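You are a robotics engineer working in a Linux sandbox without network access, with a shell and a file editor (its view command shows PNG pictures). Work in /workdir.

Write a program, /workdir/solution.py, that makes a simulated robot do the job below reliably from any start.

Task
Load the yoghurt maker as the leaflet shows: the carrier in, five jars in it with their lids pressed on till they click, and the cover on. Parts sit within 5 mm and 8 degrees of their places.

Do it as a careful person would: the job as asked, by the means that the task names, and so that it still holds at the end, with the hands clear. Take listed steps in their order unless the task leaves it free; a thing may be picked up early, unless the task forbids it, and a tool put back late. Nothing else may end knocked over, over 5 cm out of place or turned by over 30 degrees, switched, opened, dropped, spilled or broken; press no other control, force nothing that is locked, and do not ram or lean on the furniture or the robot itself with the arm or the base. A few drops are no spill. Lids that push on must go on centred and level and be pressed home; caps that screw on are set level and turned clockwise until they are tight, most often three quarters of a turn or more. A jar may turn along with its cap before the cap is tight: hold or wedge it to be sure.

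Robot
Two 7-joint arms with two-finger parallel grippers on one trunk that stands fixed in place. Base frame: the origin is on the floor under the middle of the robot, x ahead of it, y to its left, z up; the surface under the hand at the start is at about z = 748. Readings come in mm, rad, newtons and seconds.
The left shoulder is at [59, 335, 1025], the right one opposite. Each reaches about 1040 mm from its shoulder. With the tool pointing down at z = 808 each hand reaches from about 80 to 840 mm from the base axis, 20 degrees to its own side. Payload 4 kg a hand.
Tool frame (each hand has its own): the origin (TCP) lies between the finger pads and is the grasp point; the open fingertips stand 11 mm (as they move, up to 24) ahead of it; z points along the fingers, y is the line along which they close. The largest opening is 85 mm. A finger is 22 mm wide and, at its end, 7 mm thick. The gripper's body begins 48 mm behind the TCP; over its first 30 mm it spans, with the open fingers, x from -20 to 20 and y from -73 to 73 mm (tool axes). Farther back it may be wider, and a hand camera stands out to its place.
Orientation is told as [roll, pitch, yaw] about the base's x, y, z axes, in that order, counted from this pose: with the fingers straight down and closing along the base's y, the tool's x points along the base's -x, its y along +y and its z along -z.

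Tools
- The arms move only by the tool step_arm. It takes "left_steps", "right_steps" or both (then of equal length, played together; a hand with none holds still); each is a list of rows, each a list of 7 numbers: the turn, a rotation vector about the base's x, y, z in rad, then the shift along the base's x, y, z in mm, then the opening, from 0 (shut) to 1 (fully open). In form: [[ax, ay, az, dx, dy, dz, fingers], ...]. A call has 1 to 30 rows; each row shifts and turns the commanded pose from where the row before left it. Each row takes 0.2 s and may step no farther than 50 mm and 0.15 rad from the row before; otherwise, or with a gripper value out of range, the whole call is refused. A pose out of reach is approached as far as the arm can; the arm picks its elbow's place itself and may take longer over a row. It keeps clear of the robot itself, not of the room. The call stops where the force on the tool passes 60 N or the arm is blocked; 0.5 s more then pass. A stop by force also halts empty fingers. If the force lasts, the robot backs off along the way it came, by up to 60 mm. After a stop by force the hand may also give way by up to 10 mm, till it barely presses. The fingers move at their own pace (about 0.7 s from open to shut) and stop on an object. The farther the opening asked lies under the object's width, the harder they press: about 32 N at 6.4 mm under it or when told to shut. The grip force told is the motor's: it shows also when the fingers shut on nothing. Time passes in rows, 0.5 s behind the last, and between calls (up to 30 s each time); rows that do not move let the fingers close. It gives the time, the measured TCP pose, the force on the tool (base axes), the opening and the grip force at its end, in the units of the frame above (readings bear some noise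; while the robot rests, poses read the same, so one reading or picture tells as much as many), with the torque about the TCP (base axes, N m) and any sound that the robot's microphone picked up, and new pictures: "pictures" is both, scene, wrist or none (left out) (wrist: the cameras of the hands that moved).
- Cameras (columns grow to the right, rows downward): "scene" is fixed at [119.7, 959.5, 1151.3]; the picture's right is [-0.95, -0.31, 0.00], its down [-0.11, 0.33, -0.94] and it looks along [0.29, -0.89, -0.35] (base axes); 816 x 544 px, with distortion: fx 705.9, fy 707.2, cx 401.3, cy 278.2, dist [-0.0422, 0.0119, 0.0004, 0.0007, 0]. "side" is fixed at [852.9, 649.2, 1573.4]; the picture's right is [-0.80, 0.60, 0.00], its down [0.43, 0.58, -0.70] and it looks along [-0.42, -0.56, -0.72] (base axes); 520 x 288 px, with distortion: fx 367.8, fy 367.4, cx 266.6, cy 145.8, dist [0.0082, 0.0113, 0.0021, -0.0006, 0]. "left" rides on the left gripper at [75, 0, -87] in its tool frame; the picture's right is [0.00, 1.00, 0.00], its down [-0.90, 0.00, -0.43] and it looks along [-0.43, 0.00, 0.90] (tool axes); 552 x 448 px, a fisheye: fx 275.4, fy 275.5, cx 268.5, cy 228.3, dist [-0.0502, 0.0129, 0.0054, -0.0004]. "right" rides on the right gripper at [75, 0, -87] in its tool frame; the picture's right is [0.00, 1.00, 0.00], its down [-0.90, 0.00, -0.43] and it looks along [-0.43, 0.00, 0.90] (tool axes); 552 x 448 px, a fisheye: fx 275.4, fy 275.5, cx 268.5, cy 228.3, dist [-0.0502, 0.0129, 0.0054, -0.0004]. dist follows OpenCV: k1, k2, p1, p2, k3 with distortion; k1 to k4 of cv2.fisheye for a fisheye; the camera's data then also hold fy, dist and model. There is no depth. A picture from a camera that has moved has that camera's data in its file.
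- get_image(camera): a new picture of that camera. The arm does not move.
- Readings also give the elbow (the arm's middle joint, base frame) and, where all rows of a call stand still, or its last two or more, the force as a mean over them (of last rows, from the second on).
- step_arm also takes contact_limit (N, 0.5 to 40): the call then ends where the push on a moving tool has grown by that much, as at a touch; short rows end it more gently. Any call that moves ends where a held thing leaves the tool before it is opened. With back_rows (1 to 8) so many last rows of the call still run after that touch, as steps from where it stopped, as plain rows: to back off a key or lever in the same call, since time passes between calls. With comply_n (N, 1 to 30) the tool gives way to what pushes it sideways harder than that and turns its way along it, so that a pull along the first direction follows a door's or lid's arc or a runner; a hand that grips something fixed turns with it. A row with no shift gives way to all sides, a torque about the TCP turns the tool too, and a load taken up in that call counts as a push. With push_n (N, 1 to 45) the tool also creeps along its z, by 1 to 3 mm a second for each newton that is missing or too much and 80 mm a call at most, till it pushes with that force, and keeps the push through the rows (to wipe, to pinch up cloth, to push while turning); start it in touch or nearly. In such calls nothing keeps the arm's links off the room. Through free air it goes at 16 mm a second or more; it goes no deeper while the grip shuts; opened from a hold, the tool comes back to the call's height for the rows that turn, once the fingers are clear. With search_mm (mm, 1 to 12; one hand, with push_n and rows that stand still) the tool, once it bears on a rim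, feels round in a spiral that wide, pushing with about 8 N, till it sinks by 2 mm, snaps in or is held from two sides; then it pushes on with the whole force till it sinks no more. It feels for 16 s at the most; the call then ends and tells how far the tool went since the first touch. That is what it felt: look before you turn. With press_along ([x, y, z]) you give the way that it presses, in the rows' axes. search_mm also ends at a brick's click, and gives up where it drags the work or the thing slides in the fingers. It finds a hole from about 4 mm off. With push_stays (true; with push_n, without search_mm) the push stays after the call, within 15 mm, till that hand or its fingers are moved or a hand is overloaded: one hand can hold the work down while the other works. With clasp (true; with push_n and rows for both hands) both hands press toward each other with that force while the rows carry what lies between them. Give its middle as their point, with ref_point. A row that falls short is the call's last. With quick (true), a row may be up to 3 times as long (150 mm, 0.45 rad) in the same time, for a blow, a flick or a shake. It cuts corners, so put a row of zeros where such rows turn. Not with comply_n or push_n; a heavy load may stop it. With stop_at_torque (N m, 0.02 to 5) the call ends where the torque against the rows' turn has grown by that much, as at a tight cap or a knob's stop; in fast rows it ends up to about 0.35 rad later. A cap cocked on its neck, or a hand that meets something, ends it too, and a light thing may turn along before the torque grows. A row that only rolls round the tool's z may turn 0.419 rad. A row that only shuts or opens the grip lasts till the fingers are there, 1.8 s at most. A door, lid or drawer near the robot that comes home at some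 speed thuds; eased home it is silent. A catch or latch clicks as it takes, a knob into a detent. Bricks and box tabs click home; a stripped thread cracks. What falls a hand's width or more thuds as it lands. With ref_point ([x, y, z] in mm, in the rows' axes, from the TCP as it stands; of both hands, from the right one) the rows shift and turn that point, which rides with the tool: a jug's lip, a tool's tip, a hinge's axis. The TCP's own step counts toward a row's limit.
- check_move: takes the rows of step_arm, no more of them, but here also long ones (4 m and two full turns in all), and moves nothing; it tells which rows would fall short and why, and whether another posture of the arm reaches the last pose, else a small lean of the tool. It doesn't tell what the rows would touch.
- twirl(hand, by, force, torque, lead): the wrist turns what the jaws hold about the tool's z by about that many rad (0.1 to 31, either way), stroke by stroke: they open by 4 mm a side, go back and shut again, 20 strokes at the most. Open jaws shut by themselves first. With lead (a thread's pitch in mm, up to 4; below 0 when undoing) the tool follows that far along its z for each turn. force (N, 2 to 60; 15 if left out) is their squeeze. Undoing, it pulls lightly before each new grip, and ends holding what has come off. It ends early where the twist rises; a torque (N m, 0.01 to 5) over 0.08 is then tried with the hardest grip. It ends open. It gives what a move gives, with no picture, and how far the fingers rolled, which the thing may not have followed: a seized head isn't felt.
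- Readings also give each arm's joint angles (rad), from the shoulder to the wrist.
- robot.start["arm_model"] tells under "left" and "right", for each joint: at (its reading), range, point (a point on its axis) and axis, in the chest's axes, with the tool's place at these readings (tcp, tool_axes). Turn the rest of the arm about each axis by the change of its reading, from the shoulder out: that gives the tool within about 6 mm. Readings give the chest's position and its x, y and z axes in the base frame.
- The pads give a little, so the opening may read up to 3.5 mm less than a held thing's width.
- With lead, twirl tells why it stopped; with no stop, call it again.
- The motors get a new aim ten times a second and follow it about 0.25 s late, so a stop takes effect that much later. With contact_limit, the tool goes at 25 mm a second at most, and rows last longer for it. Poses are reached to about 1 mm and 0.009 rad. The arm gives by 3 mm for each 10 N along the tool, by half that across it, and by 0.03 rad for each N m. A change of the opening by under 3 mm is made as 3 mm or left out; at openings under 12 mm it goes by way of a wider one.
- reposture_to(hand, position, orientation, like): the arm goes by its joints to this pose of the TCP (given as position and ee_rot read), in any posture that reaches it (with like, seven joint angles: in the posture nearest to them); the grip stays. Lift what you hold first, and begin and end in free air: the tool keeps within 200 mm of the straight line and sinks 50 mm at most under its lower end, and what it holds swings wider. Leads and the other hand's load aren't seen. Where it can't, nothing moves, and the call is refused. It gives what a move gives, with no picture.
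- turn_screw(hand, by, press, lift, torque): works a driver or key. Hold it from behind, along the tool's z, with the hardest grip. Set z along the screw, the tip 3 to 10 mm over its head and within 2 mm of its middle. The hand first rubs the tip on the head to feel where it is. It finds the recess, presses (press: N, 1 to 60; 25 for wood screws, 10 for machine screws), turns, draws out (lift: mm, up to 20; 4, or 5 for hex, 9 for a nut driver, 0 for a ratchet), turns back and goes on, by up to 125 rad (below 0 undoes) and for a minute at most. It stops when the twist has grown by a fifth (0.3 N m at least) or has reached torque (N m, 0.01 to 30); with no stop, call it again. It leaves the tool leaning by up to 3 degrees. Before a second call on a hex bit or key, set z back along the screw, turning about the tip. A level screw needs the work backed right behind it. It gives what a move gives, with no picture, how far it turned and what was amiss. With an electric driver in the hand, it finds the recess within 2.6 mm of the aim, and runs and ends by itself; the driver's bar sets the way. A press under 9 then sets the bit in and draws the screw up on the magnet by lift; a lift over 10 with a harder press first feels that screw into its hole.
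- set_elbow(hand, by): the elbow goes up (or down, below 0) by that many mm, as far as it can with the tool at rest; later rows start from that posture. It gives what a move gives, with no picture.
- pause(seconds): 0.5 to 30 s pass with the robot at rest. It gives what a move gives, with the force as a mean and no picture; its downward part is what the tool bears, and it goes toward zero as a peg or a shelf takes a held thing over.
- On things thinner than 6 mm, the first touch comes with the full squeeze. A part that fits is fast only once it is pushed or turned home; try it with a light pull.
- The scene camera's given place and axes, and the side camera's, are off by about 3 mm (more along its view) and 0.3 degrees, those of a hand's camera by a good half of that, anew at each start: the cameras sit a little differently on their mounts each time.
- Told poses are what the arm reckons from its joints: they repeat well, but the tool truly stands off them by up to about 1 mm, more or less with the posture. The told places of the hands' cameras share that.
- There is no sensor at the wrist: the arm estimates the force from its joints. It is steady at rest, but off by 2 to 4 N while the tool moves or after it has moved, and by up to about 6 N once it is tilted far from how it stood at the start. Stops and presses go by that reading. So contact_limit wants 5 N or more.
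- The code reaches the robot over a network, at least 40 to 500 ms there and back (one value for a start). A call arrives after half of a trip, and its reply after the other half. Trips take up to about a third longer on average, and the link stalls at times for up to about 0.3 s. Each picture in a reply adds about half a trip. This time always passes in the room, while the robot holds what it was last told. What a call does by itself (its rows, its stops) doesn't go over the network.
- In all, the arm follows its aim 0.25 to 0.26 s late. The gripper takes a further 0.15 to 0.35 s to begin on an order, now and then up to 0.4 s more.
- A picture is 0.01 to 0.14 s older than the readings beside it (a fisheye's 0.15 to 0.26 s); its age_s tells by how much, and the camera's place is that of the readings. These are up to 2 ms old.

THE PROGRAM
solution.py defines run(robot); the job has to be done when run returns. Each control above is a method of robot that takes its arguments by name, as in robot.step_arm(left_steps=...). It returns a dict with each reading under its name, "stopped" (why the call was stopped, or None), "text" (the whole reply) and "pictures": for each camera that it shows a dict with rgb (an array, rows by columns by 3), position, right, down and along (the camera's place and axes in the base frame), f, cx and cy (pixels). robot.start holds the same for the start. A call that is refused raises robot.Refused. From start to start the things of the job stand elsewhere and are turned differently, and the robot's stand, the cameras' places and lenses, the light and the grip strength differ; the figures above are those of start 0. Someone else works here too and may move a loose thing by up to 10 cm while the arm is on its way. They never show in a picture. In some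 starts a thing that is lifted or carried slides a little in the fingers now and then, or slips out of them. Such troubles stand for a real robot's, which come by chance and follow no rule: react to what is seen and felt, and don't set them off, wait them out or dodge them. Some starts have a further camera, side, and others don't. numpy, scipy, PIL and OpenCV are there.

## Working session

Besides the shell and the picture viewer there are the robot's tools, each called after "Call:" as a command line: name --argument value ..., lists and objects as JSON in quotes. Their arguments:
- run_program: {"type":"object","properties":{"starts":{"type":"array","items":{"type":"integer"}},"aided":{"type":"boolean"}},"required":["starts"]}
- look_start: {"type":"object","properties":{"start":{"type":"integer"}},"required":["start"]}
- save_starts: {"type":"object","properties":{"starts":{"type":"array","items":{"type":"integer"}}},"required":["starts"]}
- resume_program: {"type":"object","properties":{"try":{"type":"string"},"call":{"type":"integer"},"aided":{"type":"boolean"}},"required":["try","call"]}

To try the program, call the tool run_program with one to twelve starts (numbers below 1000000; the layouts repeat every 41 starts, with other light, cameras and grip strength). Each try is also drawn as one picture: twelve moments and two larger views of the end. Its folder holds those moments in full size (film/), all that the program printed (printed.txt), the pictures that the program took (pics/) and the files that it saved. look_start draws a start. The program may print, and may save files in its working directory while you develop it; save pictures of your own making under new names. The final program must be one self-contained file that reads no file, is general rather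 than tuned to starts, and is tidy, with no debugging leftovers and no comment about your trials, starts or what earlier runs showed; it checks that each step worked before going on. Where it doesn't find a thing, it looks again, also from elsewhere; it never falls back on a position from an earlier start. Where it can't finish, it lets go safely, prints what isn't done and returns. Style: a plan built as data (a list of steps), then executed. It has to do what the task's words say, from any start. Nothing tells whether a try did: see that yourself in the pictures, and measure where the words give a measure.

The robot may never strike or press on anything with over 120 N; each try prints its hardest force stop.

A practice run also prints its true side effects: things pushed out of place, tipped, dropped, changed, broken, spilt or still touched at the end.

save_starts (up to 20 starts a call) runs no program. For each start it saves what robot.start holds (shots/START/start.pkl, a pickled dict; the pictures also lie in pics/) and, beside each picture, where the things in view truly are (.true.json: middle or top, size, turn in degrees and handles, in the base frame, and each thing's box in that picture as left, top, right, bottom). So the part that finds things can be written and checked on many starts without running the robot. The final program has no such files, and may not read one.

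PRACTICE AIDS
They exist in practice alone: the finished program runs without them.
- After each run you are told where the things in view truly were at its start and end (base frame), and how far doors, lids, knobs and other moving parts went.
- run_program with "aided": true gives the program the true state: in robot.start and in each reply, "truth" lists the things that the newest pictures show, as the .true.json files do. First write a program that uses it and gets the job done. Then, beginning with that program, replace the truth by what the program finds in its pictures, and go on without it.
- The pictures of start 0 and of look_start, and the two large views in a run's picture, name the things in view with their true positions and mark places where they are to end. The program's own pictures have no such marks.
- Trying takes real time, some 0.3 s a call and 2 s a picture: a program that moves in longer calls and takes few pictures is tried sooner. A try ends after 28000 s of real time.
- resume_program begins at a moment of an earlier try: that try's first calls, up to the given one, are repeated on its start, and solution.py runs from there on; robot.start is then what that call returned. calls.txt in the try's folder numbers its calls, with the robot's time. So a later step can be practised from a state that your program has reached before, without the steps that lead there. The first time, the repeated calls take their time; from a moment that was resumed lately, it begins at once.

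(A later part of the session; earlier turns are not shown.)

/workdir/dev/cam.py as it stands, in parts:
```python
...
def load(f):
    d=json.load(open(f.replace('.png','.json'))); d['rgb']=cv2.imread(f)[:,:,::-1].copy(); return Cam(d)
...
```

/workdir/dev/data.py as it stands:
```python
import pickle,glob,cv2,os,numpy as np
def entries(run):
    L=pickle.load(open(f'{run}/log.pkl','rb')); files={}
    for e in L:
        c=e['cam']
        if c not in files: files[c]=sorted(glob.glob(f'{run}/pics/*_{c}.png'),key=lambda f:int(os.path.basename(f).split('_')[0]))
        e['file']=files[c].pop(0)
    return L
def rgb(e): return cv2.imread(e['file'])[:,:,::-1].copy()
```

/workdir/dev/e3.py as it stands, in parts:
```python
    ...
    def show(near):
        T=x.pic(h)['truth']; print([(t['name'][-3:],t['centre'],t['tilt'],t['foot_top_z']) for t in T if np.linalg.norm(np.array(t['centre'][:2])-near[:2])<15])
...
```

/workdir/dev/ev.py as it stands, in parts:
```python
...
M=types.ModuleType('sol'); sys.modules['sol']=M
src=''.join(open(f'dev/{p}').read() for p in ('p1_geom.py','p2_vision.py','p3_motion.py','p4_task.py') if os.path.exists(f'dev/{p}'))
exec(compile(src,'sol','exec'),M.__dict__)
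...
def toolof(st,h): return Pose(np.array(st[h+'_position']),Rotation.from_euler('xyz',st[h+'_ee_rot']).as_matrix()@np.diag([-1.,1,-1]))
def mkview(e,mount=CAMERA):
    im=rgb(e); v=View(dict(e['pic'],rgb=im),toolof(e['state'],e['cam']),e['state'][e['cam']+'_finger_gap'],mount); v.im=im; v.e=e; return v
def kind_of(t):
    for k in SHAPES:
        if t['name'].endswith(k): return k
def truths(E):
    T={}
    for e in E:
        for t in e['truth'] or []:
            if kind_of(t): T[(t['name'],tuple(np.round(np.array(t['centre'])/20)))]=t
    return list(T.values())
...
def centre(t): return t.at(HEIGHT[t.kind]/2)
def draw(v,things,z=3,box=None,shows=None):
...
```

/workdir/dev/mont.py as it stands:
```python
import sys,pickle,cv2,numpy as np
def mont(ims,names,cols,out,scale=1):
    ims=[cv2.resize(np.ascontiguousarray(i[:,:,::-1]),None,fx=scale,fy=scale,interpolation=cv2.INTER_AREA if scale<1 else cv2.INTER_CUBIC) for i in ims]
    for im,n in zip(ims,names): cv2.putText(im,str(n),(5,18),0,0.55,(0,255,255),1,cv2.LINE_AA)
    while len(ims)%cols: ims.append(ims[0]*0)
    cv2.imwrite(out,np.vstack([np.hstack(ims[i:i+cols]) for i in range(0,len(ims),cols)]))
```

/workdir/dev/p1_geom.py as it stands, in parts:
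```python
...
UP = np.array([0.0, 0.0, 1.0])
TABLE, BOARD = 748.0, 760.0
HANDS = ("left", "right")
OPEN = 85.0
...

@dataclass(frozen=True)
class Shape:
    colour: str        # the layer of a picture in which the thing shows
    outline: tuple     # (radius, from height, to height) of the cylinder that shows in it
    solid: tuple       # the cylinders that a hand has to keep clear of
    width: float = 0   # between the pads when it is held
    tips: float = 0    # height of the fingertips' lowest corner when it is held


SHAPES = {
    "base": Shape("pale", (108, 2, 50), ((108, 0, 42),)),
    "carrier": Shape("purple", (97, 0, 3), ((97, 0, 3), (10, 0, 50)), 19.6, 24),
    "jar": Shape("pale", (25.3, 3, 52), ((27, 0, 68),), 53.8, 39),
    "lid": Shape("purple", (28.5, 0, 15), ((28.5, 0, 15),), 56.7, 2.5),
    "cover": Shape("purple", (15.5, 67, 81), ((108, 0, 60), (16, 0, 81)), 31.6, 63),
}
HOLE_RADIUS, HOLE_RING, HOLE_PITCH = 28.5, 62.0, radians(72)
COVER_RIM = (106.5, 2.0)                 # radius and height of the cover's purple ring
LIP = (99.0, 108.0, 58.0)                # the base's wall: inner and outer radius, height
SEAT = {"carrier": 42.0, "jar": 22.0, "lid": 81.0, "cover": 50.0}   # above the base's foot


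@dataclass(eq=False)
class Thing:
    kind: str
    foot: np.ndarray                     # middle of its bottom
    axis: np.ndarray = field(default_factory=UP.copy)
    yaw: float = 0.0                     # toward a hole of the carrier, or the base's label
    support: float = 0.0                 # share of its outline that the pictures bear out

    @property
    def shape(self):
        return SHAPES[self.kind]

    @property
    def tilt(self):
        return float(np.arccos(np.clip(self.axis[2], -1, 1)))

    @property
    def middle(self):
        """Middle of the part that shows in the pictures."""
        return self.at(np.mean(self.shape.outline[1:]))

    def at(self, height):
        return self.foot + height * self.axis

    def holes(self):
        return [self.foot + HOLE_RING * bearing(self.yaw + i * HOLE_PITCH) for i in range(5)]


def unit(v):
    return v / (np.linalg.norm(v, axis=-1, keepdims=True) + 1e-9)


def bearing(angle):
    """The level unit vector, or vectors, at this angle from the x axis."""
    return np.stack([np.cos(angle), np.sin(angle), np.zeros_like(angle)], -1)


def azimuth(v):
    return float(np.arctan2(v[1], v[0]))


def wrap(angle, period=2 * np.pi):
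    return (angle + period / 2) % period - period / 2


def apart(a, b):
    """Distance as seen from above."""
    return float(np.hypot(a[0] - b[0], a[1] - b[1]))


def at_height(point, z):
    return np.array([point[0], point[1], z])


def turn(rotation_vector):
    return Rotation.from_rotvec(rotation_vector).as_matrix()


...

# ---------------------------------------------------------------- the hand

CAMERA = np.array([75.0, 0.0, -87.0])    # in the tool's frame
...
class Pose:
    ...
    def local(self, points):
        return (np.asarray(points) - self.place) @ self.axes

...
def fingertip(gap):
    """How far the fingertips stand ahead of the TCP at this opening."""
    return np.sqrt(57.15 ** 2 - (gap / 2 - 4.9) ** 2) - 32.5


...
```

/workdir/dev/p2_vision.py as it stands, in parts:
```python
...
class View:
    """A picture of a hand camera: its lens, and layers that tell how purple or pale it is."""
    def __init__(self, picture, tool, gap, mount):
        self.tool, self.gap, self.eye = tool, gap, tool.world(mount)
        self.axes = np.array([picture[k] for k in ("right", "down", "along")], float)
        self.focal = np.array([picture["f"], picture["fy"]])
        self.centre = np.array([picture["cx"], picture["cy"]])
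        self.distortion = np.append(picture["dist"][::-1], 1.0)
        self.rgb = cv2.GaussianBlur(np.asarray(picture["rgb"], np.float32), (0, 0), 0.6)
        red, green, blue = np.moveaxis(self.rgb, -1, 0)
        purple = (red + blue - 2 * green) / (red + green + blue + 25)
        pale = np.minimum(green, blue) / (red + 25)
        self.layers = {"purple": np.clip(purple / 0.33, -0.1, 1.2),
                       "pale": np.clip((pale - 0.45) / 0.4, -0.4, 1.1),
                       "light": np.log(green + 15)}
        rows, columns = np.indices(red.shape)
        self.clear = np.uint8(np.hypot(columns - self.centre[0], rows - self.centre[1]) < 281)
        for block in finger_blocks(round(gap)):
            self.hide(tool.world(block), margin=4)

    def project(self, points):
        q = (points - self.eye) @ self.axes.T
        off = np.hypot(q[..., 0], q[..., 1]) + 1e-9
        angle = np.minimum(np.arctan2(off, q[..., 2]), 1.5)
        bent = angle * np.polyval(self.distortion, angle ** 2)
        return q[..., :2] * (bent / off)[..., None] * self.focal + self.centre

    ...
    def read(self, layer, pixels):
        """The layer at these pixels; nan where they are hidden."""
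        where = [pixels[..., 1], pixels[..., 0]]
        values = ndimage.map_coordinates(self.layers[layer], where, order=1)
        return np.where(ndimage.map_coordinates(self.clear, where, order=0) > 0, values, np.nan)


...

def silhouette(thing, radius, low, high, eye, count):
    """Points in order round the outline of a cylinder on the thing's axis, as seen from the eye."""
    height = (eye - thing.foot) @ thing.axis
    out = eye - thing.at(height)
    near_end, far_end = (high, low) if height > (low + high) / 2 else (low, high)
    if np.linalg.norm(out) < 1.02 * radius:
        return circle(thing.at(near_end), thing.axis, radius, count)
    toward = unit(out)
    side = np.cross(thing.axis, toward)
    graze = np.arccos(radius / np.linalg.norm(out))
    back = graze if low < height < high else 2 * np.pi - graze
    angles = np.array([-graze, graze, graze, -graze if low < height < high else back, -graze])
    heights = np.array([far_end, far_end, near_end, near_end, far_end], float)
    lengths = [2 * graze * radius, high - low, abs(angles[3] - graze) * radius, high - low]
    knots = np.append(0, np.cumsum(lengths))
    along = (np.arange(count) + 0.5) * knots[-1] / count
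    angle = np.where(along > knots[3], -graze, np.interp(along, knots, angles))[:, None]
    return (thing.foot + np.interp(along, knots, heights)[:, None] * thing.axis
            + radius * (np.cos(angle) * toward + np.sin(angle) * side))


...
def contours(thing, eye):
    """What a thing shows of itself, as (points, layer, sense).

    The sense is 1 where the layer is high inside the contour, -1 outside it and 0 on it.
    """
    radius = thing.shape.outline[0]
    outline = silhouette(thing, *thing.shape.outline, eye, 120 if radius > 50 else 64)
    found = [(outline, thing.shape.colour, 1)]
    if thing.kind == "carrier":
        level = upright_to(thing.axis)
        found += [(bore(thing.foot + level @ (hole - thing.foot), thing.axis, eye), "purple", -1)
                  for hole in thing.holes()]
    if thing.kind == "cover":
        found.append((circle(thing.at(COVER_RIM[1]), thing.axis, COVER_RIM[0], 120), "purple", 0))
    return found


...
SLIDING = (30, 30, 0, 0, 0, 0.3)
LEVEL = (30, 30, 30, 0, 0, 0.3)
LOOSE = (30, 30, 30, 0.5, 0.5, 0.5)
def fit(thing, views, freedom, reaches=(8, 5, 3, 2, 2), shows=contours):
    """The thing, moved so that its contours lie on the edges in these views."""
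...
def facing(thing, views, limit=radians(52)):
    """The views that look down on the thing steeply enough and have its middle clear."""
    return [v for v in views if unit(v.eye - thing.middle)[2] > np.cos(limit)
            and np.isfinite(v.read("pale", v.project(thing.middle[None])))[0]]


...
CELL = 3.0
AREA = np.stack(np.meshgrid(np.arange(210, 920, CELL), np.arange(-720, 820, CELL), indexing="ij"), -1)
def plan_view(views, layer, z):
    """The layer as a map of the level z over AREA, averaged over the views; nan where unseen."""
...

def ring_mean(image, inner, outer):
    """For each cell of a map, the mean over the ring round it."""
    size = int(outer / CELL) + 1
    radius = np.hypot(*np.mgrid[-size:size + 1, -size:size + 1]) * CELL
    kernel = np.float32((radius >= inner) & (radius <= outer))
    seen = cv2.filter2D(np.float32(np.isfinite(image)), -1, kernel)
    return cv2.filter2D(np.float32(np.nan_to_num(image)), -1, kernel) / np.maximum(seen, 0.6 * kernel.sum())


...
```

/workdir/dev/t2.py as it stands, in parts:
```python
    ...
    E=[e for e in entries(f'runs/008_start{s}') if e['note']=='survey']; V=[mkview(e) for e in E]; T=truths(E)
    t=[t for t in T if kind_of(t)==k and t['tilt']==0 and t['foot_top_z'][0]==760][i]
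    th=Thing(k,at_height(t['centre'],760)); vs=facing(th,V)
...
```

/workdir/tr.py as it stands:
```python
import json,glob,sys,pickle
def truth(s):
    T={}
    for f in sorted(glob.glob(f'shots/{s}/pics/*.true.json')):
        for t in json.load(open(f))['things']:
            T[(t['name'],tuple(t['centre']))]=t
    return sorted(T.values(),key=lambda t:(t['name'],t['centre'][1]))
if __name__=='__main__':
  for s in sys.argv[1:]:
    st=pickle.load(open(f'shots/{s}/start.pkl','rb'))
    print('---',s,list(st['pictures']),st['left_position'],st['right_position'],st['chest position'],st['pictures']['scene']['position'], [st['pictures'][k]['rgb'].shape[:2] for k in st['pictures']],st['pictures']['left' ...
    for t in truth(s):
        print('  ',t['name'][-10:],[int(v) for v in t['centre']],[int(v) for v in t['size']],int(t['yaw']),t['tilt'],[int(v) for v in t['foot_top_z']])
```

```bash
cd /workdir/dev && cat >> p2_vision.py <<'E'
def camera_mount(pictures, tool):
    """Where a hand's camera truly sits in the tool's frame, from how it sees the open pads."""
    blend = dict(pictures[-1], rgb=np.mean([p["rgb"] for p in pictures], 0))
    view = View(blend, tool, OPEN, CAMERA)
    view.clear[:] = 1
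    half, tip = OPEN / 2, fingertip(OPEN)
    corners = np.array([(11, half, tip), (-11, half, tip), (-11, half, tip - 30),
                        (11, half + 1.3, tip - 30), (11, half + 1.3, tip), (11, half, tip)])
    face = np.stack([np.interp(np.arange(0.5, 64) / 16, range(6), c) for c in corners.T], -1)

    def pads(marker, _eye):
        return [(marker.foot + face * [1, side, 1] @ tool.axes.T, "light", -1) for side in (1, -1)]

    seen = fit(Thing("lid", tool.place), [view], (5, 5, 5, 0, 0, 0), (6, 4, 3, 2, 2), pads)
    return CAMERA - tool.local(seen.foot) if seen.support > 0.4 else tool.local(blend["position"])


E
cat >> ev.py <<'E'
def mounts(E):
    out={}
    for h in HANDS:
        e=[e for e in E if e['cam']==h and e['note']=='survey'][:4]
        out[h]=camera_mount([dict(x['pic'],rgb=rgb(x)) for x in e],toolof(e[-1]['state'],h))
    return out
E
cat > t6.py <<'E'
from ev import *
from tr import truth
print([(s,[(t['size'][:2],t['yaw']) for t in truth(s) if 'board' in t['name']][0]) for s in range(0,41,2)])
L=pickle.load(open('runs/006_start26/log.pkl','rb'))
ims=[];names=[]
def unroll(v,b,yaw):
    a,h=np.meshgrid(np.radians(np.arange(-45,45,0.125))+yaw,np.arange(62,-4,-0.25))
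    P=b+108*bearing(a)+h[...,None]*UP; im=cv2.remap(v.im,np.float32(v.project(P)),None,cv2.INTER_CUBIC)
    for d in range(-40,41,10): im[:12,int((d+45)*8)]=(255,255,0)
    for d in range(0,61,10): im[int((62-d)*4),:12]=(255,255,0)
    return im
for i in (29,36,22,35):
    l=L[i]; t=toolof(l[4],l[1]); v=View(l[2],t,l[4][l[1]+'_finger_gap'],t.local(l[2]['position'])); v.im=l[2]['rgb']
    b=[t for t in l[3] if kind_of(t)=='base'][0]; ims.append(unroll(v,at_height(b['centre'],760),radians(b['yaw']-90))); names.append(i)
for s in (58,50,60,70):
    E=entries(f'runs/008_start{s}'); m=mounts(E); E=[e for e in E if e['note']=='survey']; b=[t for t in truths(E) if kind_of(t)=='base'][0]
    e=E[3] if s in(58,70) else E[0]; ims.append(unroll(mkview(e,m[e['cam']]),at_height(b['centre'],760),radians(b['yaw']-90))); names.append(s)
mont(ims,names,2,'v/a.png',1)
E
python3 -W ignore t6.py
```

```text
[(0, ([840.0, 340.0], -89.0)), (2, ([840.0, 340.0], -90.0)), (4, ([840.0, 340.0], -88.0)), (6, ([840.0, 340.0], -89.0)), (8, ([840.0, 340.0], -91.0)), (10, ([840.0, 340.0], -90.0)), (12, ([840.0, 340.0], -90.0)), (14, ([840.0, 340.0], -89.0)), (16, ([840.0, 340.0], -92.0)), (18, ([840.0, 340.0], -89.0)), (20, ([840.0, 340.0], -90.0)), (22, ([840.0, 340.0], -90.0)), (24, ([840.0, 340.0], -90.0)), (26, ([840.0, 340.0], -89.0)), (28, ([840.0, 340.0], -89.0)), (30, ([840.0, 340.0], -90.0)), (32, ([840.0, 340.0], -91.0)), (34, ([840.0, 340.0], -90.0)), (36, ([840.0, 340.0], -88.0)), (38, ([840.0, 340.0], -90.0)), (40, ([840.0, 340.0], -90.0))]
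```

View /workdir/v/a.png

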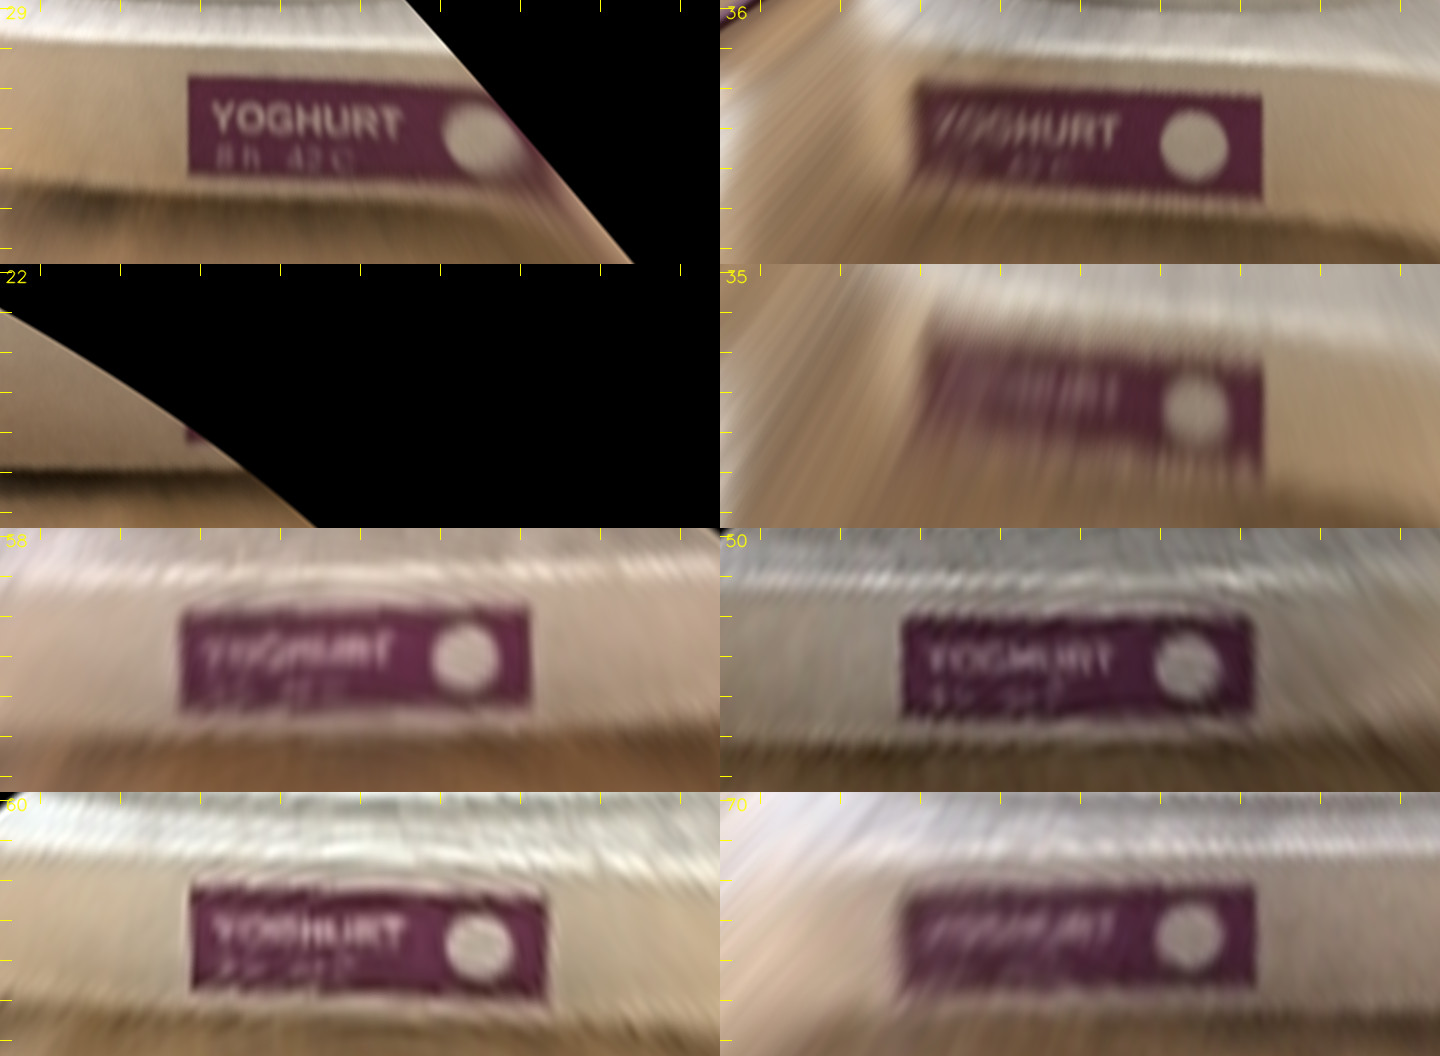

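```bash
cd /workdir/dev && cat > t7.py <<'E'
from ev import *
D=[]
for s in (44,50,57,58,60,70,76,77,78,80,81):
    E=entries(f'runs/008_start{s}'); m=mounts(E); S=[e for e in E if e['note']=='survey']
    V=[mkview(e,m[e['cam']]) for e in S]
    for v in V: v.im=None
    D.append((s,V,truths(S)))
def trial(k,outline,free):
    SHAPES[k]=replace(SHAPES[k],outline=outline); out=[]
    for s,V,T in D:
        for t in T:
            if kind_of(t)==k and t['tilt']==0:
                th=Thing(k,at_height(t['centre'],t['foot_top_z'][0]),yaw=radians(t['yaw']-90)); vs=facing(th,V)
                if len(vs)<2: continue
                f=fit(th,vs,free,(5,3,2,2)); out.append(np.r_[centre(f)-centre(th),np.degrees(f.tilt),f.support])
    o=np.array(out); print(k,outline,'mean',o.mean(0).round(2),'sd',o.std(0).round(2)[:4],'max',abs(o).max(0).round(1)[:4])
for o in [(28.5,0,15),(28,0,15),(28,0,14),(27.5,0,14),(28,1,14),(28,0,13),(28.3,1,13)]: trial('lid',o,LOOSE)
for o in [(25.3,3,52),(25.3,6,52),(25.3,6,54),(25.8,6,54),(25.8,9,54),(26.3,6,54),(24.8,6,54)]: trial('jar',o,LOOSE)
for o in [(108,2,50),(108,50,53),(107,50,53),(106,50,56),(105,50,56),(107,40,53),(107,14,53),(104,52,57)]: trial('base',o,LEVEL)
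for o in [(97,0,3),(96.5,0,3),(97.5,0,3),(97,0,2)]: trial('carrier',o,LEVEL)
for o in [(15.5,67,81),(15.5,69,80),(15,68,80)]: trial('cover',o,LEVEL)
E
python3 -W ignore t7.py
```

```text
lid (28.5, 0, 15) mean [ 0.45  0.57 -2.69  4.22  0.78] sd [1.01 0.77 2.61 1.42] max [ 2.5  2.  11.   8.6]
lid (28, 0, 15) mean [ 0.55  0.65 -2.35  2.22  0.8 ] sd [1.02 0.84 2.6  1.21] max [ 2.7  2.2 10.8  6.9]
lid (28, 0, 14) mean [ 0.57  0.65 -1.71  1.54  0.8 ] sd [1.03 0.86 2.62 1.16] max [ 2.7  2.2 10.2  7.5]
lid (27.5, 0, 14) mean [ 0.61  0.72 -1.43  2.5   0.77] sd [1.09 0.9  2.69 1.32] max [3.  2.4 9.8 6.6]
lid (28, 1, 14) mean [ 0.59  0.65 -2.08  2.02  0.8 ] sd [1.04 0.85 2.65 1.42] max [ 2.8  2.2 10.6  8.4]
lid (28, 0, 13) mean [ 0.59  0.66 -1.08  2.02  0.8 ] sd [1.04 0.85 2.65 1.41] max [2.9 2.2 9.6 8.4]
lid (28.3, 1, 13) mean [ 0.59  0.61 -1.6   2.07  0.8 ] sd [1.04 0.82 2.63 1.49] max [ 2.8  2.1 10.1  9. ]
jar (25.3, 3, 52) mean [-0.17  0.5   2.02  4.37  0.69] sd [0.85 1.15 0.94 2.  ] max [1.9 2.5 4.1 9.9]
jar (25.3, 6, 52) mean [-0.08  0.5   1.81  3.78  0.69] sd [0.81 1.12 0.88 1.96] max [1.7 2.3 3.6 9.4]
jar (25.3, 6, 54) mean [-0.16  0.45 -0.05  4.22  0.69] sd [0.9  1.23 0.9  1.99] max [2.  2.8 2.9 9.5]
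jar (25.8, 6, 54) mean [-0.34  0.48 -1.01  5.29  0.66] sd [0.97 1.41 1.15 2.19] max [ 2.1  4.8  5.6 13. ]
jar (25.8, 9, 54) mean [-0.25  0.47 -1.14  4.68  0.67] sd [0.92 1.3  1.02 1.89] max [ 2.1  3.3  4.6 10. ]
jar (26.3, 6, 54) mean [-0.39  0.48 -1.88  6.19  0.62] sd [1.07 1.54 1.36 2.29] max [ 2.3  6.8  7.8 15.6]
jar (24.8, 6, 54) mean [-0.02  0.53  0.83  3.06  0.7 ] sd [0.81 1.11 0.88 1.83] max [1.8 2.5 3.  8.4]
base (108, 2, 50) mean [0.38 0.28 1.33 0.   0.62] sd [0.61 1.41 1.81 0.  ] max [1.6 3.1 5.  0. ]
base (108, 50, 53) mean [ 0.23  0.61 -3.    0.    0.69] sd [0.52 0.79 1.48 0.  ] max [1.1 2.3 6.1 0. ]
base (107, 50, 53) mean [-0.02  0.75 -0.97  0.    0.64] sd [0.96 1.21 1.36 0.  ] max [1.9 3.5 4.6 0. ]
base (106, 50, 56) mean [-0.17  0.89 -1.72  0.    0.62] sd [1.47 1.54 1.63 0.  ] max [2.5 3.9 5.7 0. ]
base (105, 50, 56) mean [-0.57  1.07  0.5   0.    0.58] sd [1.97 1.88 2.3  0.  ] max [3.5 4.6 4.1 0. ]
base (107, 40, 53) mean [ 0.16  0.69 -0.07  0.    0.66] sd [0.89 1.29 1.72 0.  ] max [1.8 3.5 4.  0. ]
base (107, 14, 53) mean [ 0.03  0.97 -1.39  0.    0.71] sd [0.79 1.18 1.46 0.  ] max [1.7 3.3 5.3 0. ]
base (104, 52, 57) mean [0.23 1.28 0.87 0.   0.57] sd [1.98 1.56 2.32 0.  ] max [4.2 4.7 4.2 0. ]
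carrier (97, 0, 3) mean [ 0.56  0.7  -0.01  0.    0.77] sd [0.87 1.03 2.04 0.  ] max [2.5 2.3 6.1 0. ]
carrier (96.5, 0, 3) mean [0.46 0.86 0.56 0.   0.74] sd [0.88 1.08 2.04 0.  ] max [2.5 2.4 5.3 0. ]
carrier (97.5, 0, 3) mean [ 0.73  0.57 -0.66  0.    0.79] sd [0.87 0.95 2.09 0.  ] max [2.5 2.1 7.  0. ]
carrier (97, 0, 2) mean [0.61 0.83 1.26 0.   0.74] sd [0.86 1.02 2.04 0.  ] max [2.6 2.5 4.8 0. ]
cover (15.5, 67, 81) mean [ 0.6   0.54 -0.79  0.    0.79] sd [0.75 1.24 0.64 0.  ] max [1.8 2.  2.1 0. ]
cover (15.5, 69, 80) mean [ 0.62  0.53 -0.67  0.    0.79] sd [0.76 1.27 0.65 0.  ] max [1.8 2.1 2.  0. ]
cover (15, 68, 80) mean [ 0.64  0.54 -0.58  0.    0.78] sd [0.79 1.29 0.62 0.  ] max [1.9 2.1 1.9 0. ]
```

```bash
cd /workdir/dev && python3 - <<'E'
import re
s=open('p1_geom.py').read()
a=s.index('@dataclass(frozen=True)'); b=s.index('@dataclass(eq=False)\nclass Thing')
s=s[:a]+'''@dataclass(frozen=True)
class Shape:
    colour: str         # the layer of a picture in which the thing shows
    outline: tuple      # the cylinder that shows in it: radius, from height, to height
    solid: tuple = ()   # the cylinders that a hand has to keep clear of
    width: float = 0    # between the pads when it is held
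    tips: float = 0     # height of the fingertips' lowest corner when it is held
    bite: float = 0     # how far the fingertips then reach past its axis


SHAPES = {
    "board": Shape("light", (0, 0, 0)),
    "base": Shape("pale", (108, 47, 51), ((108, 0, 58),)),
    "carrier": Shape("purple", (97.3, 0, 3), ((97, 0, 3), (10, 0, 50)), 19.6, 23, 5),
    "jar": Shape("pale", (24.8, 6, 54), ((27, 0, 68),), 53.8, 38, 5),
    "lid": Shape("purple", (28, 0, 14), ((28.5, 0, 15),), 56.7, 2.5),
    "cover": Shape("purple", (15.5, 68, 81), ((108, 0, 60), (16, 0, 81)), 31.6, 63),
}
BOARD_SIZE = np.array([340.0, 840.0])
HOLE_RADIUS, HOLE_RING, HOLE_PITCH = 28.5, 62.0, radians(72)
COVER_RIM = (106.5, 2.0)                 # radius and height of the cover's purple ring
LABEL_HALF = 22                          # degrees from the middle of the base's label to its ends
SEAT = {"carrier": 42.0, "jar": 22.0, "lid": 81.0, "cover": 50.0}   # above the base's foot


'''+s[b:]
s=s.replace('''    def at(self, height):''','''    @property
    def lying(self):
        return self.tilt > radians(55)

    @property
    def bottom(self):
        """Height of its lowest point."""
        radius, _, top = self.shape.solid[0]
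        return min(self.foot[2], self.at(top)[2]) - radius * np.sin(self.tilt)

    def at(self, height):''')
s=s.replace('''# ---------------------------------------------------------------- the hand
''','''def inside(board, points):
    """How far within the board's edges these points lie, as seen from above."""
    local = (points - board.foot) @ turn(board.yaw * UP)
    return np.min(BOARD_SIZE / 2 - np.abs(local[..., :2]), -1)


# ---------------------------------------------------------------- the hand
''')
open('p1_geom.py','w').write(s)

s=open('p2_vision.py').read()
s=s.replace('np.array([picture["cx"], picture["cy"]])','np.array([picture["cx"], picture["cy"]]) - 0.5')
s=s.replace('''    radius = thing.shape.outline[0]
    outline =''','''    if thing.kind == "board":
        corners = np.array([(1, 1), (-1, 1), (-1, -1), (1, -1), (1, 1)]) * BOARD_SIZE / 2
        rim = polyline(np.column_stack([corners, np.zeros(5)]), 160)
        return [(thing.foot + rim @ turn(thing.yaw * UP).T, "light", 1)]
    radius = thing.shape.outline[0]
    outline =''')
s=s.replace('''def silhouette(''','''def polyline(corners, count):
    """Evenly spaced points along the lines that join the corners."""
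    knots = np.append(0, np.cumsum(np.linalg.norm(np.diff(corners, axis=0), axis=1)))
    along = (np.arange(count) + 0.5) * knots[-1] / count
    return np.stack([np.interp(along, knots, column) for column in np.transpose(corners)], -1)


def silhouette(''')
s=s.replace('''    corners = np.array([(11, half, tip), (-11, half, tip), (-11, half, tip - 30),
                        (11, half + 1.3, tip - 30), (11, half + 1.3, tip), (11, half, tip)])
    face = np.stack([np.interp(np.arange(0.5, 64) / 16, range(6), c) for c in corners.T], -1)
''','''    face = polyline([(11, half, tip), (-11, half, tip), (-11, half, tip - 30),
                     (11, half + 1.3, tip - 30), (11, half + 1.3, tip)], 64)
''')
a=s.index('def ring_mean('); b=s.index('def camera_mount(')
s=s[:a]+'''def local_mean(image, kernel):
    """For each cell of a map, the mean over the kernel laid round it."""
    kernel = np.float32(kernel)
    seen = cv2.filter2D(np.float32(np.isfinite(image)), -1, kernel)
    return cv2.filter2D(np.float32(np.nan_to_num(image)), -1, kernel) / np.maximum(seen, 0.6 * kernel.sum())


def ring_mean(image, inner, outer):
    size = int(outer / CELL) + 1
    radius = np.hypot(*np.mgrid[-size:size + 1, -size:size + 1]) * CELL
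    return local_mean(image, (radius >= inner) & (radius <= outer))


def find_board(views):
    """The board, which is lighter than the table round it."""
    image = plan_view(views, "light", BOARD)
    size = np.int32(BOARD_SIZE / 2 / CELL)
    score = 0
    for axis in (0, 1):
        rise = np.nan_to_num(np.roll(image, -2, axis) - np.roll(image, 2, axis)).clip(-0.2, 0.2)
        rise = ndimage.uniform_filter(rise, (3, 2 * size[1]) if axis == 0 else (2 * size[0], 3))
        score = score + np.roll(rise, size[axis], axis) - np.roll(rise, -size[axis], axis)
    board = Thing("board", at_height(AREA.reshape(-1, 2)[score.argmax()], BOARD))
    return fit(board, views, (10, 10, 0, 0, 0, 0.05))


def likely_places(kind, views, most):
    """Places where a map of the views looks like a thing of this kind, the likeliest first."""
    radius, low, high = SHAPES[kind].outline
    level = BOARD + {"base": 54, "jar": 22, "lid": 5}.get(kind, (low + high) / 2)
    image = plan_view(views, SHAPES[kind].colour, level)
    body = (radius - 12, radius - 2) if kind == "base" else (0, 0.85 * radius)
    score = ring_mean(image, *body) - ring_mean(image, radius + 4, radius + 14)
    if kind == "cover":
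        image = plan_view(views, "purple", BOARD + COVER_RIM[1])
        rim = ring_mean(image, COVER_RIM[0] - 4, COVER_RIM[0] + 4) - ring_mean(image, 85, 97)
        score = np.minimum(score, 8 * rim)
    peaks = (score == ndimage.maximum_filter(score, int(max(radius, 30) / CELL))) & (score > 0.12)
    return [at_height(p, BOARD) for p in AREA[peaks][np.argsort(-score[peaks])[:most]]]


def hole_yaw(carrier, views):
    """The direction of one of the carrier's holes, from the rhythm of purple round its ring."""
    angles = np.linspace(0, 2 * np.pi, 120, endpoint=False)
    ring = carrier.at(2) + HOLE_RING * bearing(angles)
    values = np.array([v.read("purple", v.project(ring)) for v in views]).reshape(-1, len(angles))
    return float(np.angle(np.nansum((0.4 - values) * np.exp(5j * angles))) / 5)


def label_yaw(base, views):
    """The direction of the purple label on the base's wall; None unless both its ends show."""
    outward = bearing(np.radians(np.arange(360)))
    wall = base.foot + 108 * outward[:, None] + np.arange(16, 44, 3)[:, None] * UP
    total, count = np.zeros(360), np.zeros(360)
    for view in views:
        values = view.read("purple", view.project(wall)).max(1).clip(0, 0.6)
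        squarely = np.sum(unit(view.eye - wall[:, 0]) * outward, -1)
        weight = np.clip(squarely - 0.12, 0, 1) ** 2 * np.isfinite(values)
        total += np.nan_to_num(values) * weight
        count += weight
    profile = np.where(count > 0, total / (count + 1e-12), np.nan)
    rise = np.mean([np.roll(profile, -i) - np.roll(profile, i) for i in range(1, 5)], 0)
    ends = np.nan_to_num([np.roll(rise, LABEL_HALF), -np.roll(rise, -LABEL_HALF)])
    best = ends.prod(0).clip(0) * (ends[0] > 0)
    return wrap(radians(best.argmax())) if ends[:, best.argmax()].min() > 0.18 else None


def mouth_first(jar, views):
    """The lying jar, with its axis toward the end at which the glass neck pales the wood."""
    across = unit(np.cross(UP, jar.axis))

    def paleness(toward):
        spots = np.array([jar.middle + a * toward + b * across
                          for a in (30, 33, 36) for b in (-12, -6, 0, 6, 12)])
        pale = [v.read("pale", v.project(spots)) for v in views if (v.eye - spots[0]) @ toward > -40]
        return np.nanmedian(np.append(pale, np.nan))

    if not paleness(jar.axis) < paleness(-jar.axis):
        return jar
    return replace(jar, foot=2 * jar.middle - jar.foot, axis=-jar.axis)


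def settled(thing, views, board):
    """The fitted jar or lid, brought to rest on the board or the table where it is near that."""
    margin = inside(board, thing.middle)
    on_edge = -40 < margin < 8
    level = BOARD if margin > 0 and not (on_edge and thing.tilt > radians(8)) else TABLE
    if abs(thing.bottom - level) > 12:
        return thing
    if thing.tilt < radians(8 if on_edge else 20):
        stood = replace(thing, foot=at_height(thing.middle, level), axis=UP.copy())
    else:
        stood = replace(thing, foot=thing.foot + (level - thing.bottom) * UP)
    return fit(stood, views, (30, 30, 0, 0, 0, 0), (3, 2))


def identify(kind, place, views, board):
    """The best fit of a thing of this kind near the place, however it stands or lies."""
    guess = Thing(kind, place)
    views = facing(guess, views)
    if kind == "carrier":
        guess.yaw = hole_yaw(guess, views)
    if kind in ("base", "carrier", "cover"):
        return fit(guess, views, SLIDING)
    found = fit(fit(guess, views, (30, 30, 3, 0, 0, 0), (8, 5)), views, LOOSE, (5, 3, 3, 2))
    if kind == "jar":
        level = BOARD if inside(board, found.middle) > 0 else TABLE
        middle = at_height(found.middle, level + 27)
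        lying = [fit(Thing(kind, middle - 30 * axis, axis), views, (30, 30, 1, 0, 0, 0.5), (6, 4, 3, 2))
                 for axis in bearing(np.radians([0, 45, 90, 135]))]
        found = max([found] + lying, key=lambda t: t.support)
    return settled(mouth_first(found, views) if found.lying else found, views, board)


def find(kind, count, views, board, others):
    """Up to so many things of this kind that rest on the board or table, apart from the others."""
    candidates = [identify(kind, p, views, board) for p in likely_places(kind, views, 2 * count + 2)]
    found = []
    for thing in sorted(candidates, key=lambda t: -t.support):
        crowded = any(apart(thing.middle, o.middle) < o.shape.solid[0][0] + 15 for o in others + found)
        if thing.support > 0.45 and TABLE - 3 < thing.bottom < BOARD + 3 and not crowded:
            found.append(thing)
    return found[:count]


'''+s[b:]
open('p2_vision.py','w').write(s)
E
cat > t1.py <<'E'
from ev import *
for s in (44,50,57,58,60,70,76,77,78,80,81):
    E=entries(f'runs/008_start{s}'); m=mounts(E); E=[e for e in E if e['note']=='survey']; V=[mkview(e,m[e['cam']]) for e in E]; T=truths(E); t0=time.time()
    B=find_board(V); tb=[t for e in E for t in e['truth'] if 'board' in t['name']][0]
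    print('--',s,'board',np.round(B.foot-tb['centre'])[:2],round(np.degrees(B.yaw)-tb['yaw']-90,1),round(B.support,2),end=' ')
    others=[]
    for k in ('base','carrier','cover','jar','lid'):
        out=[]; F=find(k,8 if k in('jar','lid') else 2,V,B,others); others+=F[:5 if k in('jar','lid') else 1]
        for f in F:
            t=min([t for t in T if kind_of(t)==k],key=lambda t:np.linalg.norm(centre(f)-t['centre'])); d=centre(f)-t['centre']
            if np.linalg.norm(d)<25:
                out.append(f"[{f.support:.2f} {d[0]:.0f},{d[1]:.0f},{d[2]:.0f}"+(f" t{np.degrees(f.tilt):.0f}/{t['tilt']} az{np.degrees(azimuth(f.axis)):.0f}" if f.tilt>1e-3 or t['tilt'] else '')+']')
                if k=='base':
                    y=label_yaw(f,V); out.append('label %s'%(None if y is None else round(np.degrees(wrap(y-radians(t['yaw']-90))),1)))
            else: out.append(f"X{f.support:.2f}{np.round(f.foot)}")
        print(k,' '.join(out),end='\n    ' if k in('cover','jar') else ' ')
    print('t',round(time.time()-t0,1))
E
python3 -W ignore t1.py
```

```text
-- 44 board [0. 0.] 0.1 0.57 base [0.78 0,0,0] label None carrier [0.79 0,-0,0] cover [0.83 0,1,-0]
    jar [0.75 0,1,0] [0.73 -1,0,0] [0.72 -0,0,0] [0.64 -1,0,0] [0.60 -1,0,0]
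    lid [0.84 1,-1,-1 t18/21 az-93] [0.82 -0,0,0] [0.77 1,-0,0] [0.76 2,-1,0] [0.72 0,-1,0] t 4.4
-- 50 board [1. 1.] -0.0 0.61 base [0.70 -1,1,0] label 0.0 carrier [0.83 -0,1,0] cover [0.78 -0,1,-0]
    jar [0.73 -0,1,0] [0.72 -0,1,1 t90/90 az92] [0.72 -1,1,0] [0.71 -0,1,0] [0.66 -0,1,0]
    lid [0.87 0,1,0] [0.87 -0,1,0] [0.81 -0,1,-0 t20/22 az-93] [0.79 -0,1,0] [0.79 1,1,0] t 4.3
-- 57 board [-33. 203.] 1.9 0.22 base [0.73 -1,-0,0] label -1.0 carrier [0.81 -1,-1,0] cover [0.79 1,-0,-0]
    jar [0.73 0,-0,0] [0.68 0,-0,0] [0.67 -0,-1,0] [0.66 -0,-1,0] [0.66 0,-0,0] X0.56[936. 272. 775.]
    lid [0.81 0,-1,0] [0.77 1,-1,0] [0.76 1,-1,0] t 4.8
-- 58 board [ 1. -0.] -0.2 0.66 base [0.68 -0,-0,0] label 0.0 carrier [0.84 0,-1,0] cover [0.77 1,-0,-0]
    jar [0.74 1,-0,0] [0.73 1,0,1 t17/16 az101] [0.72 1,-1,1 t90/90 az90] [0.68 0,-0,0] [0.64 0,0,0]
    lid [0.84 0,-1,-2 t14/17 az-94] [0.84 -0,-0,0] [0.83 0,-1,0] [0.82 0,-0,0] [0.68 1,-1,0] t 4.9
-- 60 board [-1.  0.] -0.1 0.52 base [0.64 -1,-2,0] label 0.0 carrier [0.72 0,-1,0] cover [0.81 -0,-2,-0]
    jar [0.68 -1,-2,0] [0.66 -2,-1,0] [0.64 -2,-1,0] [0.62 -1,-2,0] [0.53 -0,8,1 t90/90 az91]
    lid [0.79 0,-0,0] [0.74 1,-0,0] [0.74 -2,-1,0] [0.72 1,-1,0] [0.68 0,-1,0] t 4.6
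-- 70 board [0. 1.] 0.3 0.57 base [0.69 -0,-1,0] label 0.0 carrier [0.72 -1,-0,0] cover [0.77 -0,-1,-0]
    jar [0.71 -1,-1,0] [0.68 -1,-1,1 t18/17 az94] [0.65 -1,-1,0] [0.63 -1,-0,1 t15/15 az91] [0.59 -1,-2,0]
    lid [0.89 -2,-1,0] [0.83 -1,-2,0] [0.76 -2,-1,0] [0.75 -1,-1,0] [0.58 -1,-0,-6 t0/13 az0] t 3.7
-- 76 board [1. 1.] 0.5 0.53 base [0.65 1,2,0] label None carrier [0.77 2,2,0] cover [0.64 -1,1,-0]
    jar [0.71 -2,-1,0 t17/19 az89] [0.66 -1,-2,2 t24/20 az91] [0.66 -2,1,0] [0.63 0,-1,0] [0.59 -1,0,0]
    lid [0.79 1,0,0] [0.77 2,2,0] [0.76 2,1,-1 t16/17 az-85] [0.72 1,-0,0] [0.51 -0,2,-7 t9/0 az56] t 3.9
-- 77 board [ -6. 197.] -0.2 0.36 base [0.55 -1,-1,0] label 1.0 carrier [0.75 -0,-1,0] cover [0.74 -0,-0,-0]
    jar [0.79 0,0,-2 t15/17 az90] [0.72 -1,-0,0] [0.72 -1,-1,0] [0.62 -1,0,0] [0.58 -2,5,13 t90/90 az94]
    lid [0.79 -1,-0,0] [0.76 -2,0,0] t 4.0
-- 78 board [0. 2.] 0.0 0.56 base [0.70 -1,0,0] label 0.0 carrier [0.84 -1,1,0] cover [0.75 1,1,-0]
    jar [0.68 -1,1,0] [0.67 -1,1,0] [0.66 -1,1,0] [0.63 -1,0,0] [0.58 -1,1,0]
    lid [0.87 -1,0,-0 t24/25 az179] [0.84 -2,0,0] [0.83 -2,2,0] [0.82 -1,1,0] [0.72 -0,1,0] t 3.9
-- 80 board [-1.  3.] -0.3 0.57 base [0.75 -1,1,0] label None carrier [0.83 -1,1,0] cover [0.80 -2,1,-0]
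    jar [0.69 -1,1,0] [0.69 -2,1,0] [0.66 -2,1,0] [0.61 1,-2,1 t90/90 az96] [0.58 -2,1,0]
    lid [0.86 -1,1,0] [0.85 -1,1,0] [0.83 -0,2,0] [0.81 -1,1,0] [0.80 -0,2,0] t 3.5
-- 81 board [0. 0.] 0.1 0.5 base [0.71 0,-0,0] label 1.0 carrier [0.75 1,-0,0] cover [0.77 0,-1,-0]
    jar [0.79 1,-0,0] [0.69 -1,-0,0] [0.66 -0,-0,0] [0.66 -0,0,0] [0.65 -0,-1,0]
    lid [0.82 -0,0,0] [0.82 -1,-1,0] [0.80 1,0,0] [0.78 -1,-0,0] [0.68 1,0,0] t 3.9
```

```bash
cd /workdir/dev && cat > t2.py <<'E'
from ev import *
ims=[];names=[]
for s in (57,77,60):
    E=entries(f'runs/008_start{s}'); m=mounts(E); E=[e for e in E if e['note']=='survey']; V=[mkview(e,m[e['cam']]) for e in E]; T=truths(E)
    for v in V:
        for i in range(3): v.layers[i]=v.rgb[...,i]
        r,g,b=np.moveaxis(v.rgb,-1,0); v.layers['y']=(g-b)/60; v.layers['l2']=np.log(np.maximum(r+g-2*b,0)+20)
    im=np.dstack([np.nan_to_num(plan_view(V,i,760)) for i in range(3)]).astype(np.uint8)[::-1,::-1]; ims.append(im); names.append(s)
    for k,lo,hi in (('light',4,5.6),('y',0,1.5),('l2',3.5,5.6)):
        ims.append(np.repeat(np.uint8(np.clip((np.nan_to_num(plan_view(V,k,760))-lo)/(hi-lo),0,1)*255)[::-1,::-1,None],3,2)); names.append(k)
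mont(ims,names,4,'v/a.png',0.9)
E
python3 -W ignore t2.py
```

```text
(no output)
```

View /workdir/v/a.png

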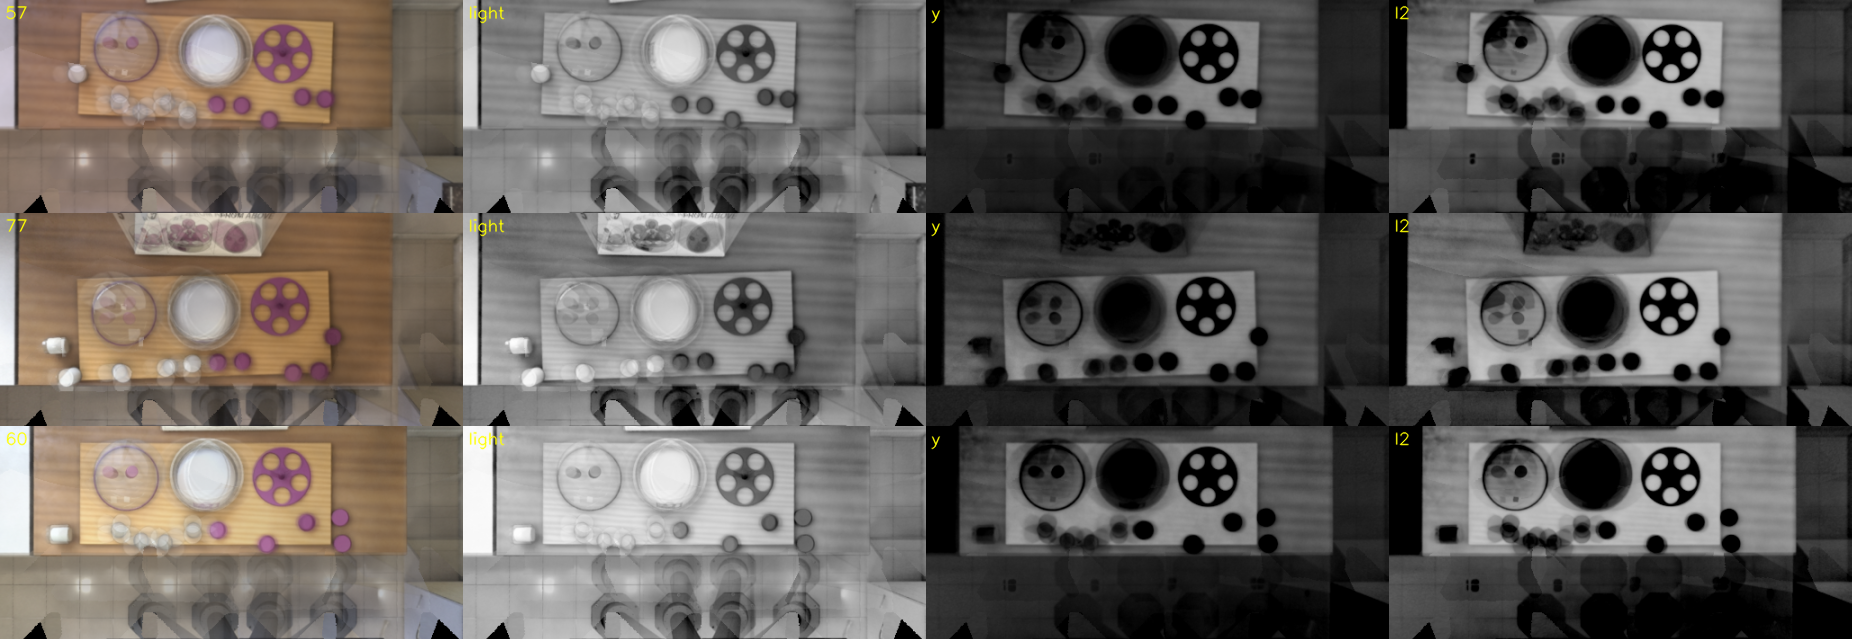

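```bash
cd /workdir/dev && python3 - <<'E'
s=open('p1_geom.py').read()
s=s.replace('"board": Shape("light"','"board": Shape("yellow"')
open('p1_geom.py','w').write(s)
s=open('p2_vision.py').read()
s=s.replace('''                       "light": np.log(green + 15)}''','''                       "yellow": (green - blue) / 70,
                       "light": np.log(green + 15)}''')
s=s.replace('turn(thing.yaw * UP).T, "light", 1)]','turn(thing.yaw * UP).T, "yellow", 1)]')
s=s.replace('''which is lighter than the table round it."""
    image = plan_view(views, "light", BOARD)''','''which is yellower than the table round it."""
    image = plan_view(views, "yellow", BOARD)''')
s=s.replace('''np.roll(image, -2, axis) - np.roll(image, 2, axis)).clip(-0.2, 0.2)''','''np.roll(image, -4, axis) - np.roll(image, 4, axis)).clip(0, 0.25)''')
open('p2_vision.py','w').write(s)
E
python3 -W ignore t1.py | cut -c1-200 | grep -A2 -E '^-- (57|77|60)'; python3 -W ignore t1.py | grep -o '^-- [0-9]* board.*base'
cat > t2.py <<'E'
from ev import *
ims=[];names=[]
for s in (60,77,80,50):
    E=entries(f'runs/008_start{s}'); m=mounts(E); B=find_board([mkview(e,m[e['cam']]) for e in E if e['note']=='survey'])
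    T=truths([e for e in E if e['note']=='survey']); t=[t for t in T if t['tilt']==90][0]
    for note in ('survey','jar close'):
        V=[mkview(e,m[e['cam']]) for e in E if e['note']==note]
        if note!='survey': V=[v for v in V if apart(v.eye,t['centre'])<150][-3:]
        f=identify('jar',at_height(t['centre'],760),V,B); V=facing(f,V)
        for v in (V*3)[:3]:
            ims.append(draw(v,[f],3 if note!='survey' else 5,(f.middle,50 if note!='survey' else 30))); names.append(f"{s} {np.round(centre(f)-t['centre'])} {f.support:.2f} {np.degrees(azimuth(f.axis)):.0f}")
mont(ims,names,6,'v/a.png',1)
E
python3 -W ignore t2.py
```

```text
-- 57 board [  96. -451.] 6.0 0.07 base [0.73 -1,-0,0] label -1.0 carrier [0.81 -1,-1,0] cover [0.79 1,-0,-0]
    jar [0.70 -0,-0,1 t1/0 az-3] X0.56[936. 272. 775.]
    lid  t 3.9
--
-- 60 board [-37.   1.] -0.2 0.3 base [0.64 -1,-2,0] label 0.0 carrier [0.72 0,-1,0] cover [0.81 -0,-2,-0]
    jar [0.68 -1,-2,0] [0.66 -2,-1,0] [0.64 -2,-1,0] [0.62 -1,-2,0] [0.53 -0,8,1 t90/90 az91]
    lid [0.79 0,-0,0] [0.74 1,-0,0] [0.74 -2,-1,0] [0.72 1,-1,0] [0.68 0,-1,0] t 3.4
--
-- 77 board [59.  2.] 0.5 0.19 base [0.55 -1,-1,0] label 1.0 carrier [0.75 -0,-1,0] cover [0.74 -0,-0,-0]
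    jar [0.77 0,-0,-0 t15/17 az90] [0.75 -1,-1,2 t2/0 az101] [0.74 -1,-1,1 t1/0 az135] [0.59 -1,11,1 t90/90 az93]
    lid [0.66 1,-0,-3 t13/21 az-77] t 3.8
-- 44 board [ -28. -204.] 0.0 0.21 base
-- 50 board [1. 1.] -0.0 0.51 base
-- 57 board [  96. -451.] 6.0 0.07 base
-- 58 board [ 1. -0.] -0.2 0.56 base
-- 60 board [-37.   1.] -0.2 0.3 base
-- 70 board [0. 1.] 0.3 0.5 base
-- 76 board [2. 1.] 0.5 0.47 base
-- 77 board [59.  2.] 0.5 0.19 base
-- 78 board [ -35. -230.] 0.9 0.27 base
-- 80 board [-1.  3.] -0.3 0.5 base
-- 81 board [1. 1.] 0.2 0.37 base
```

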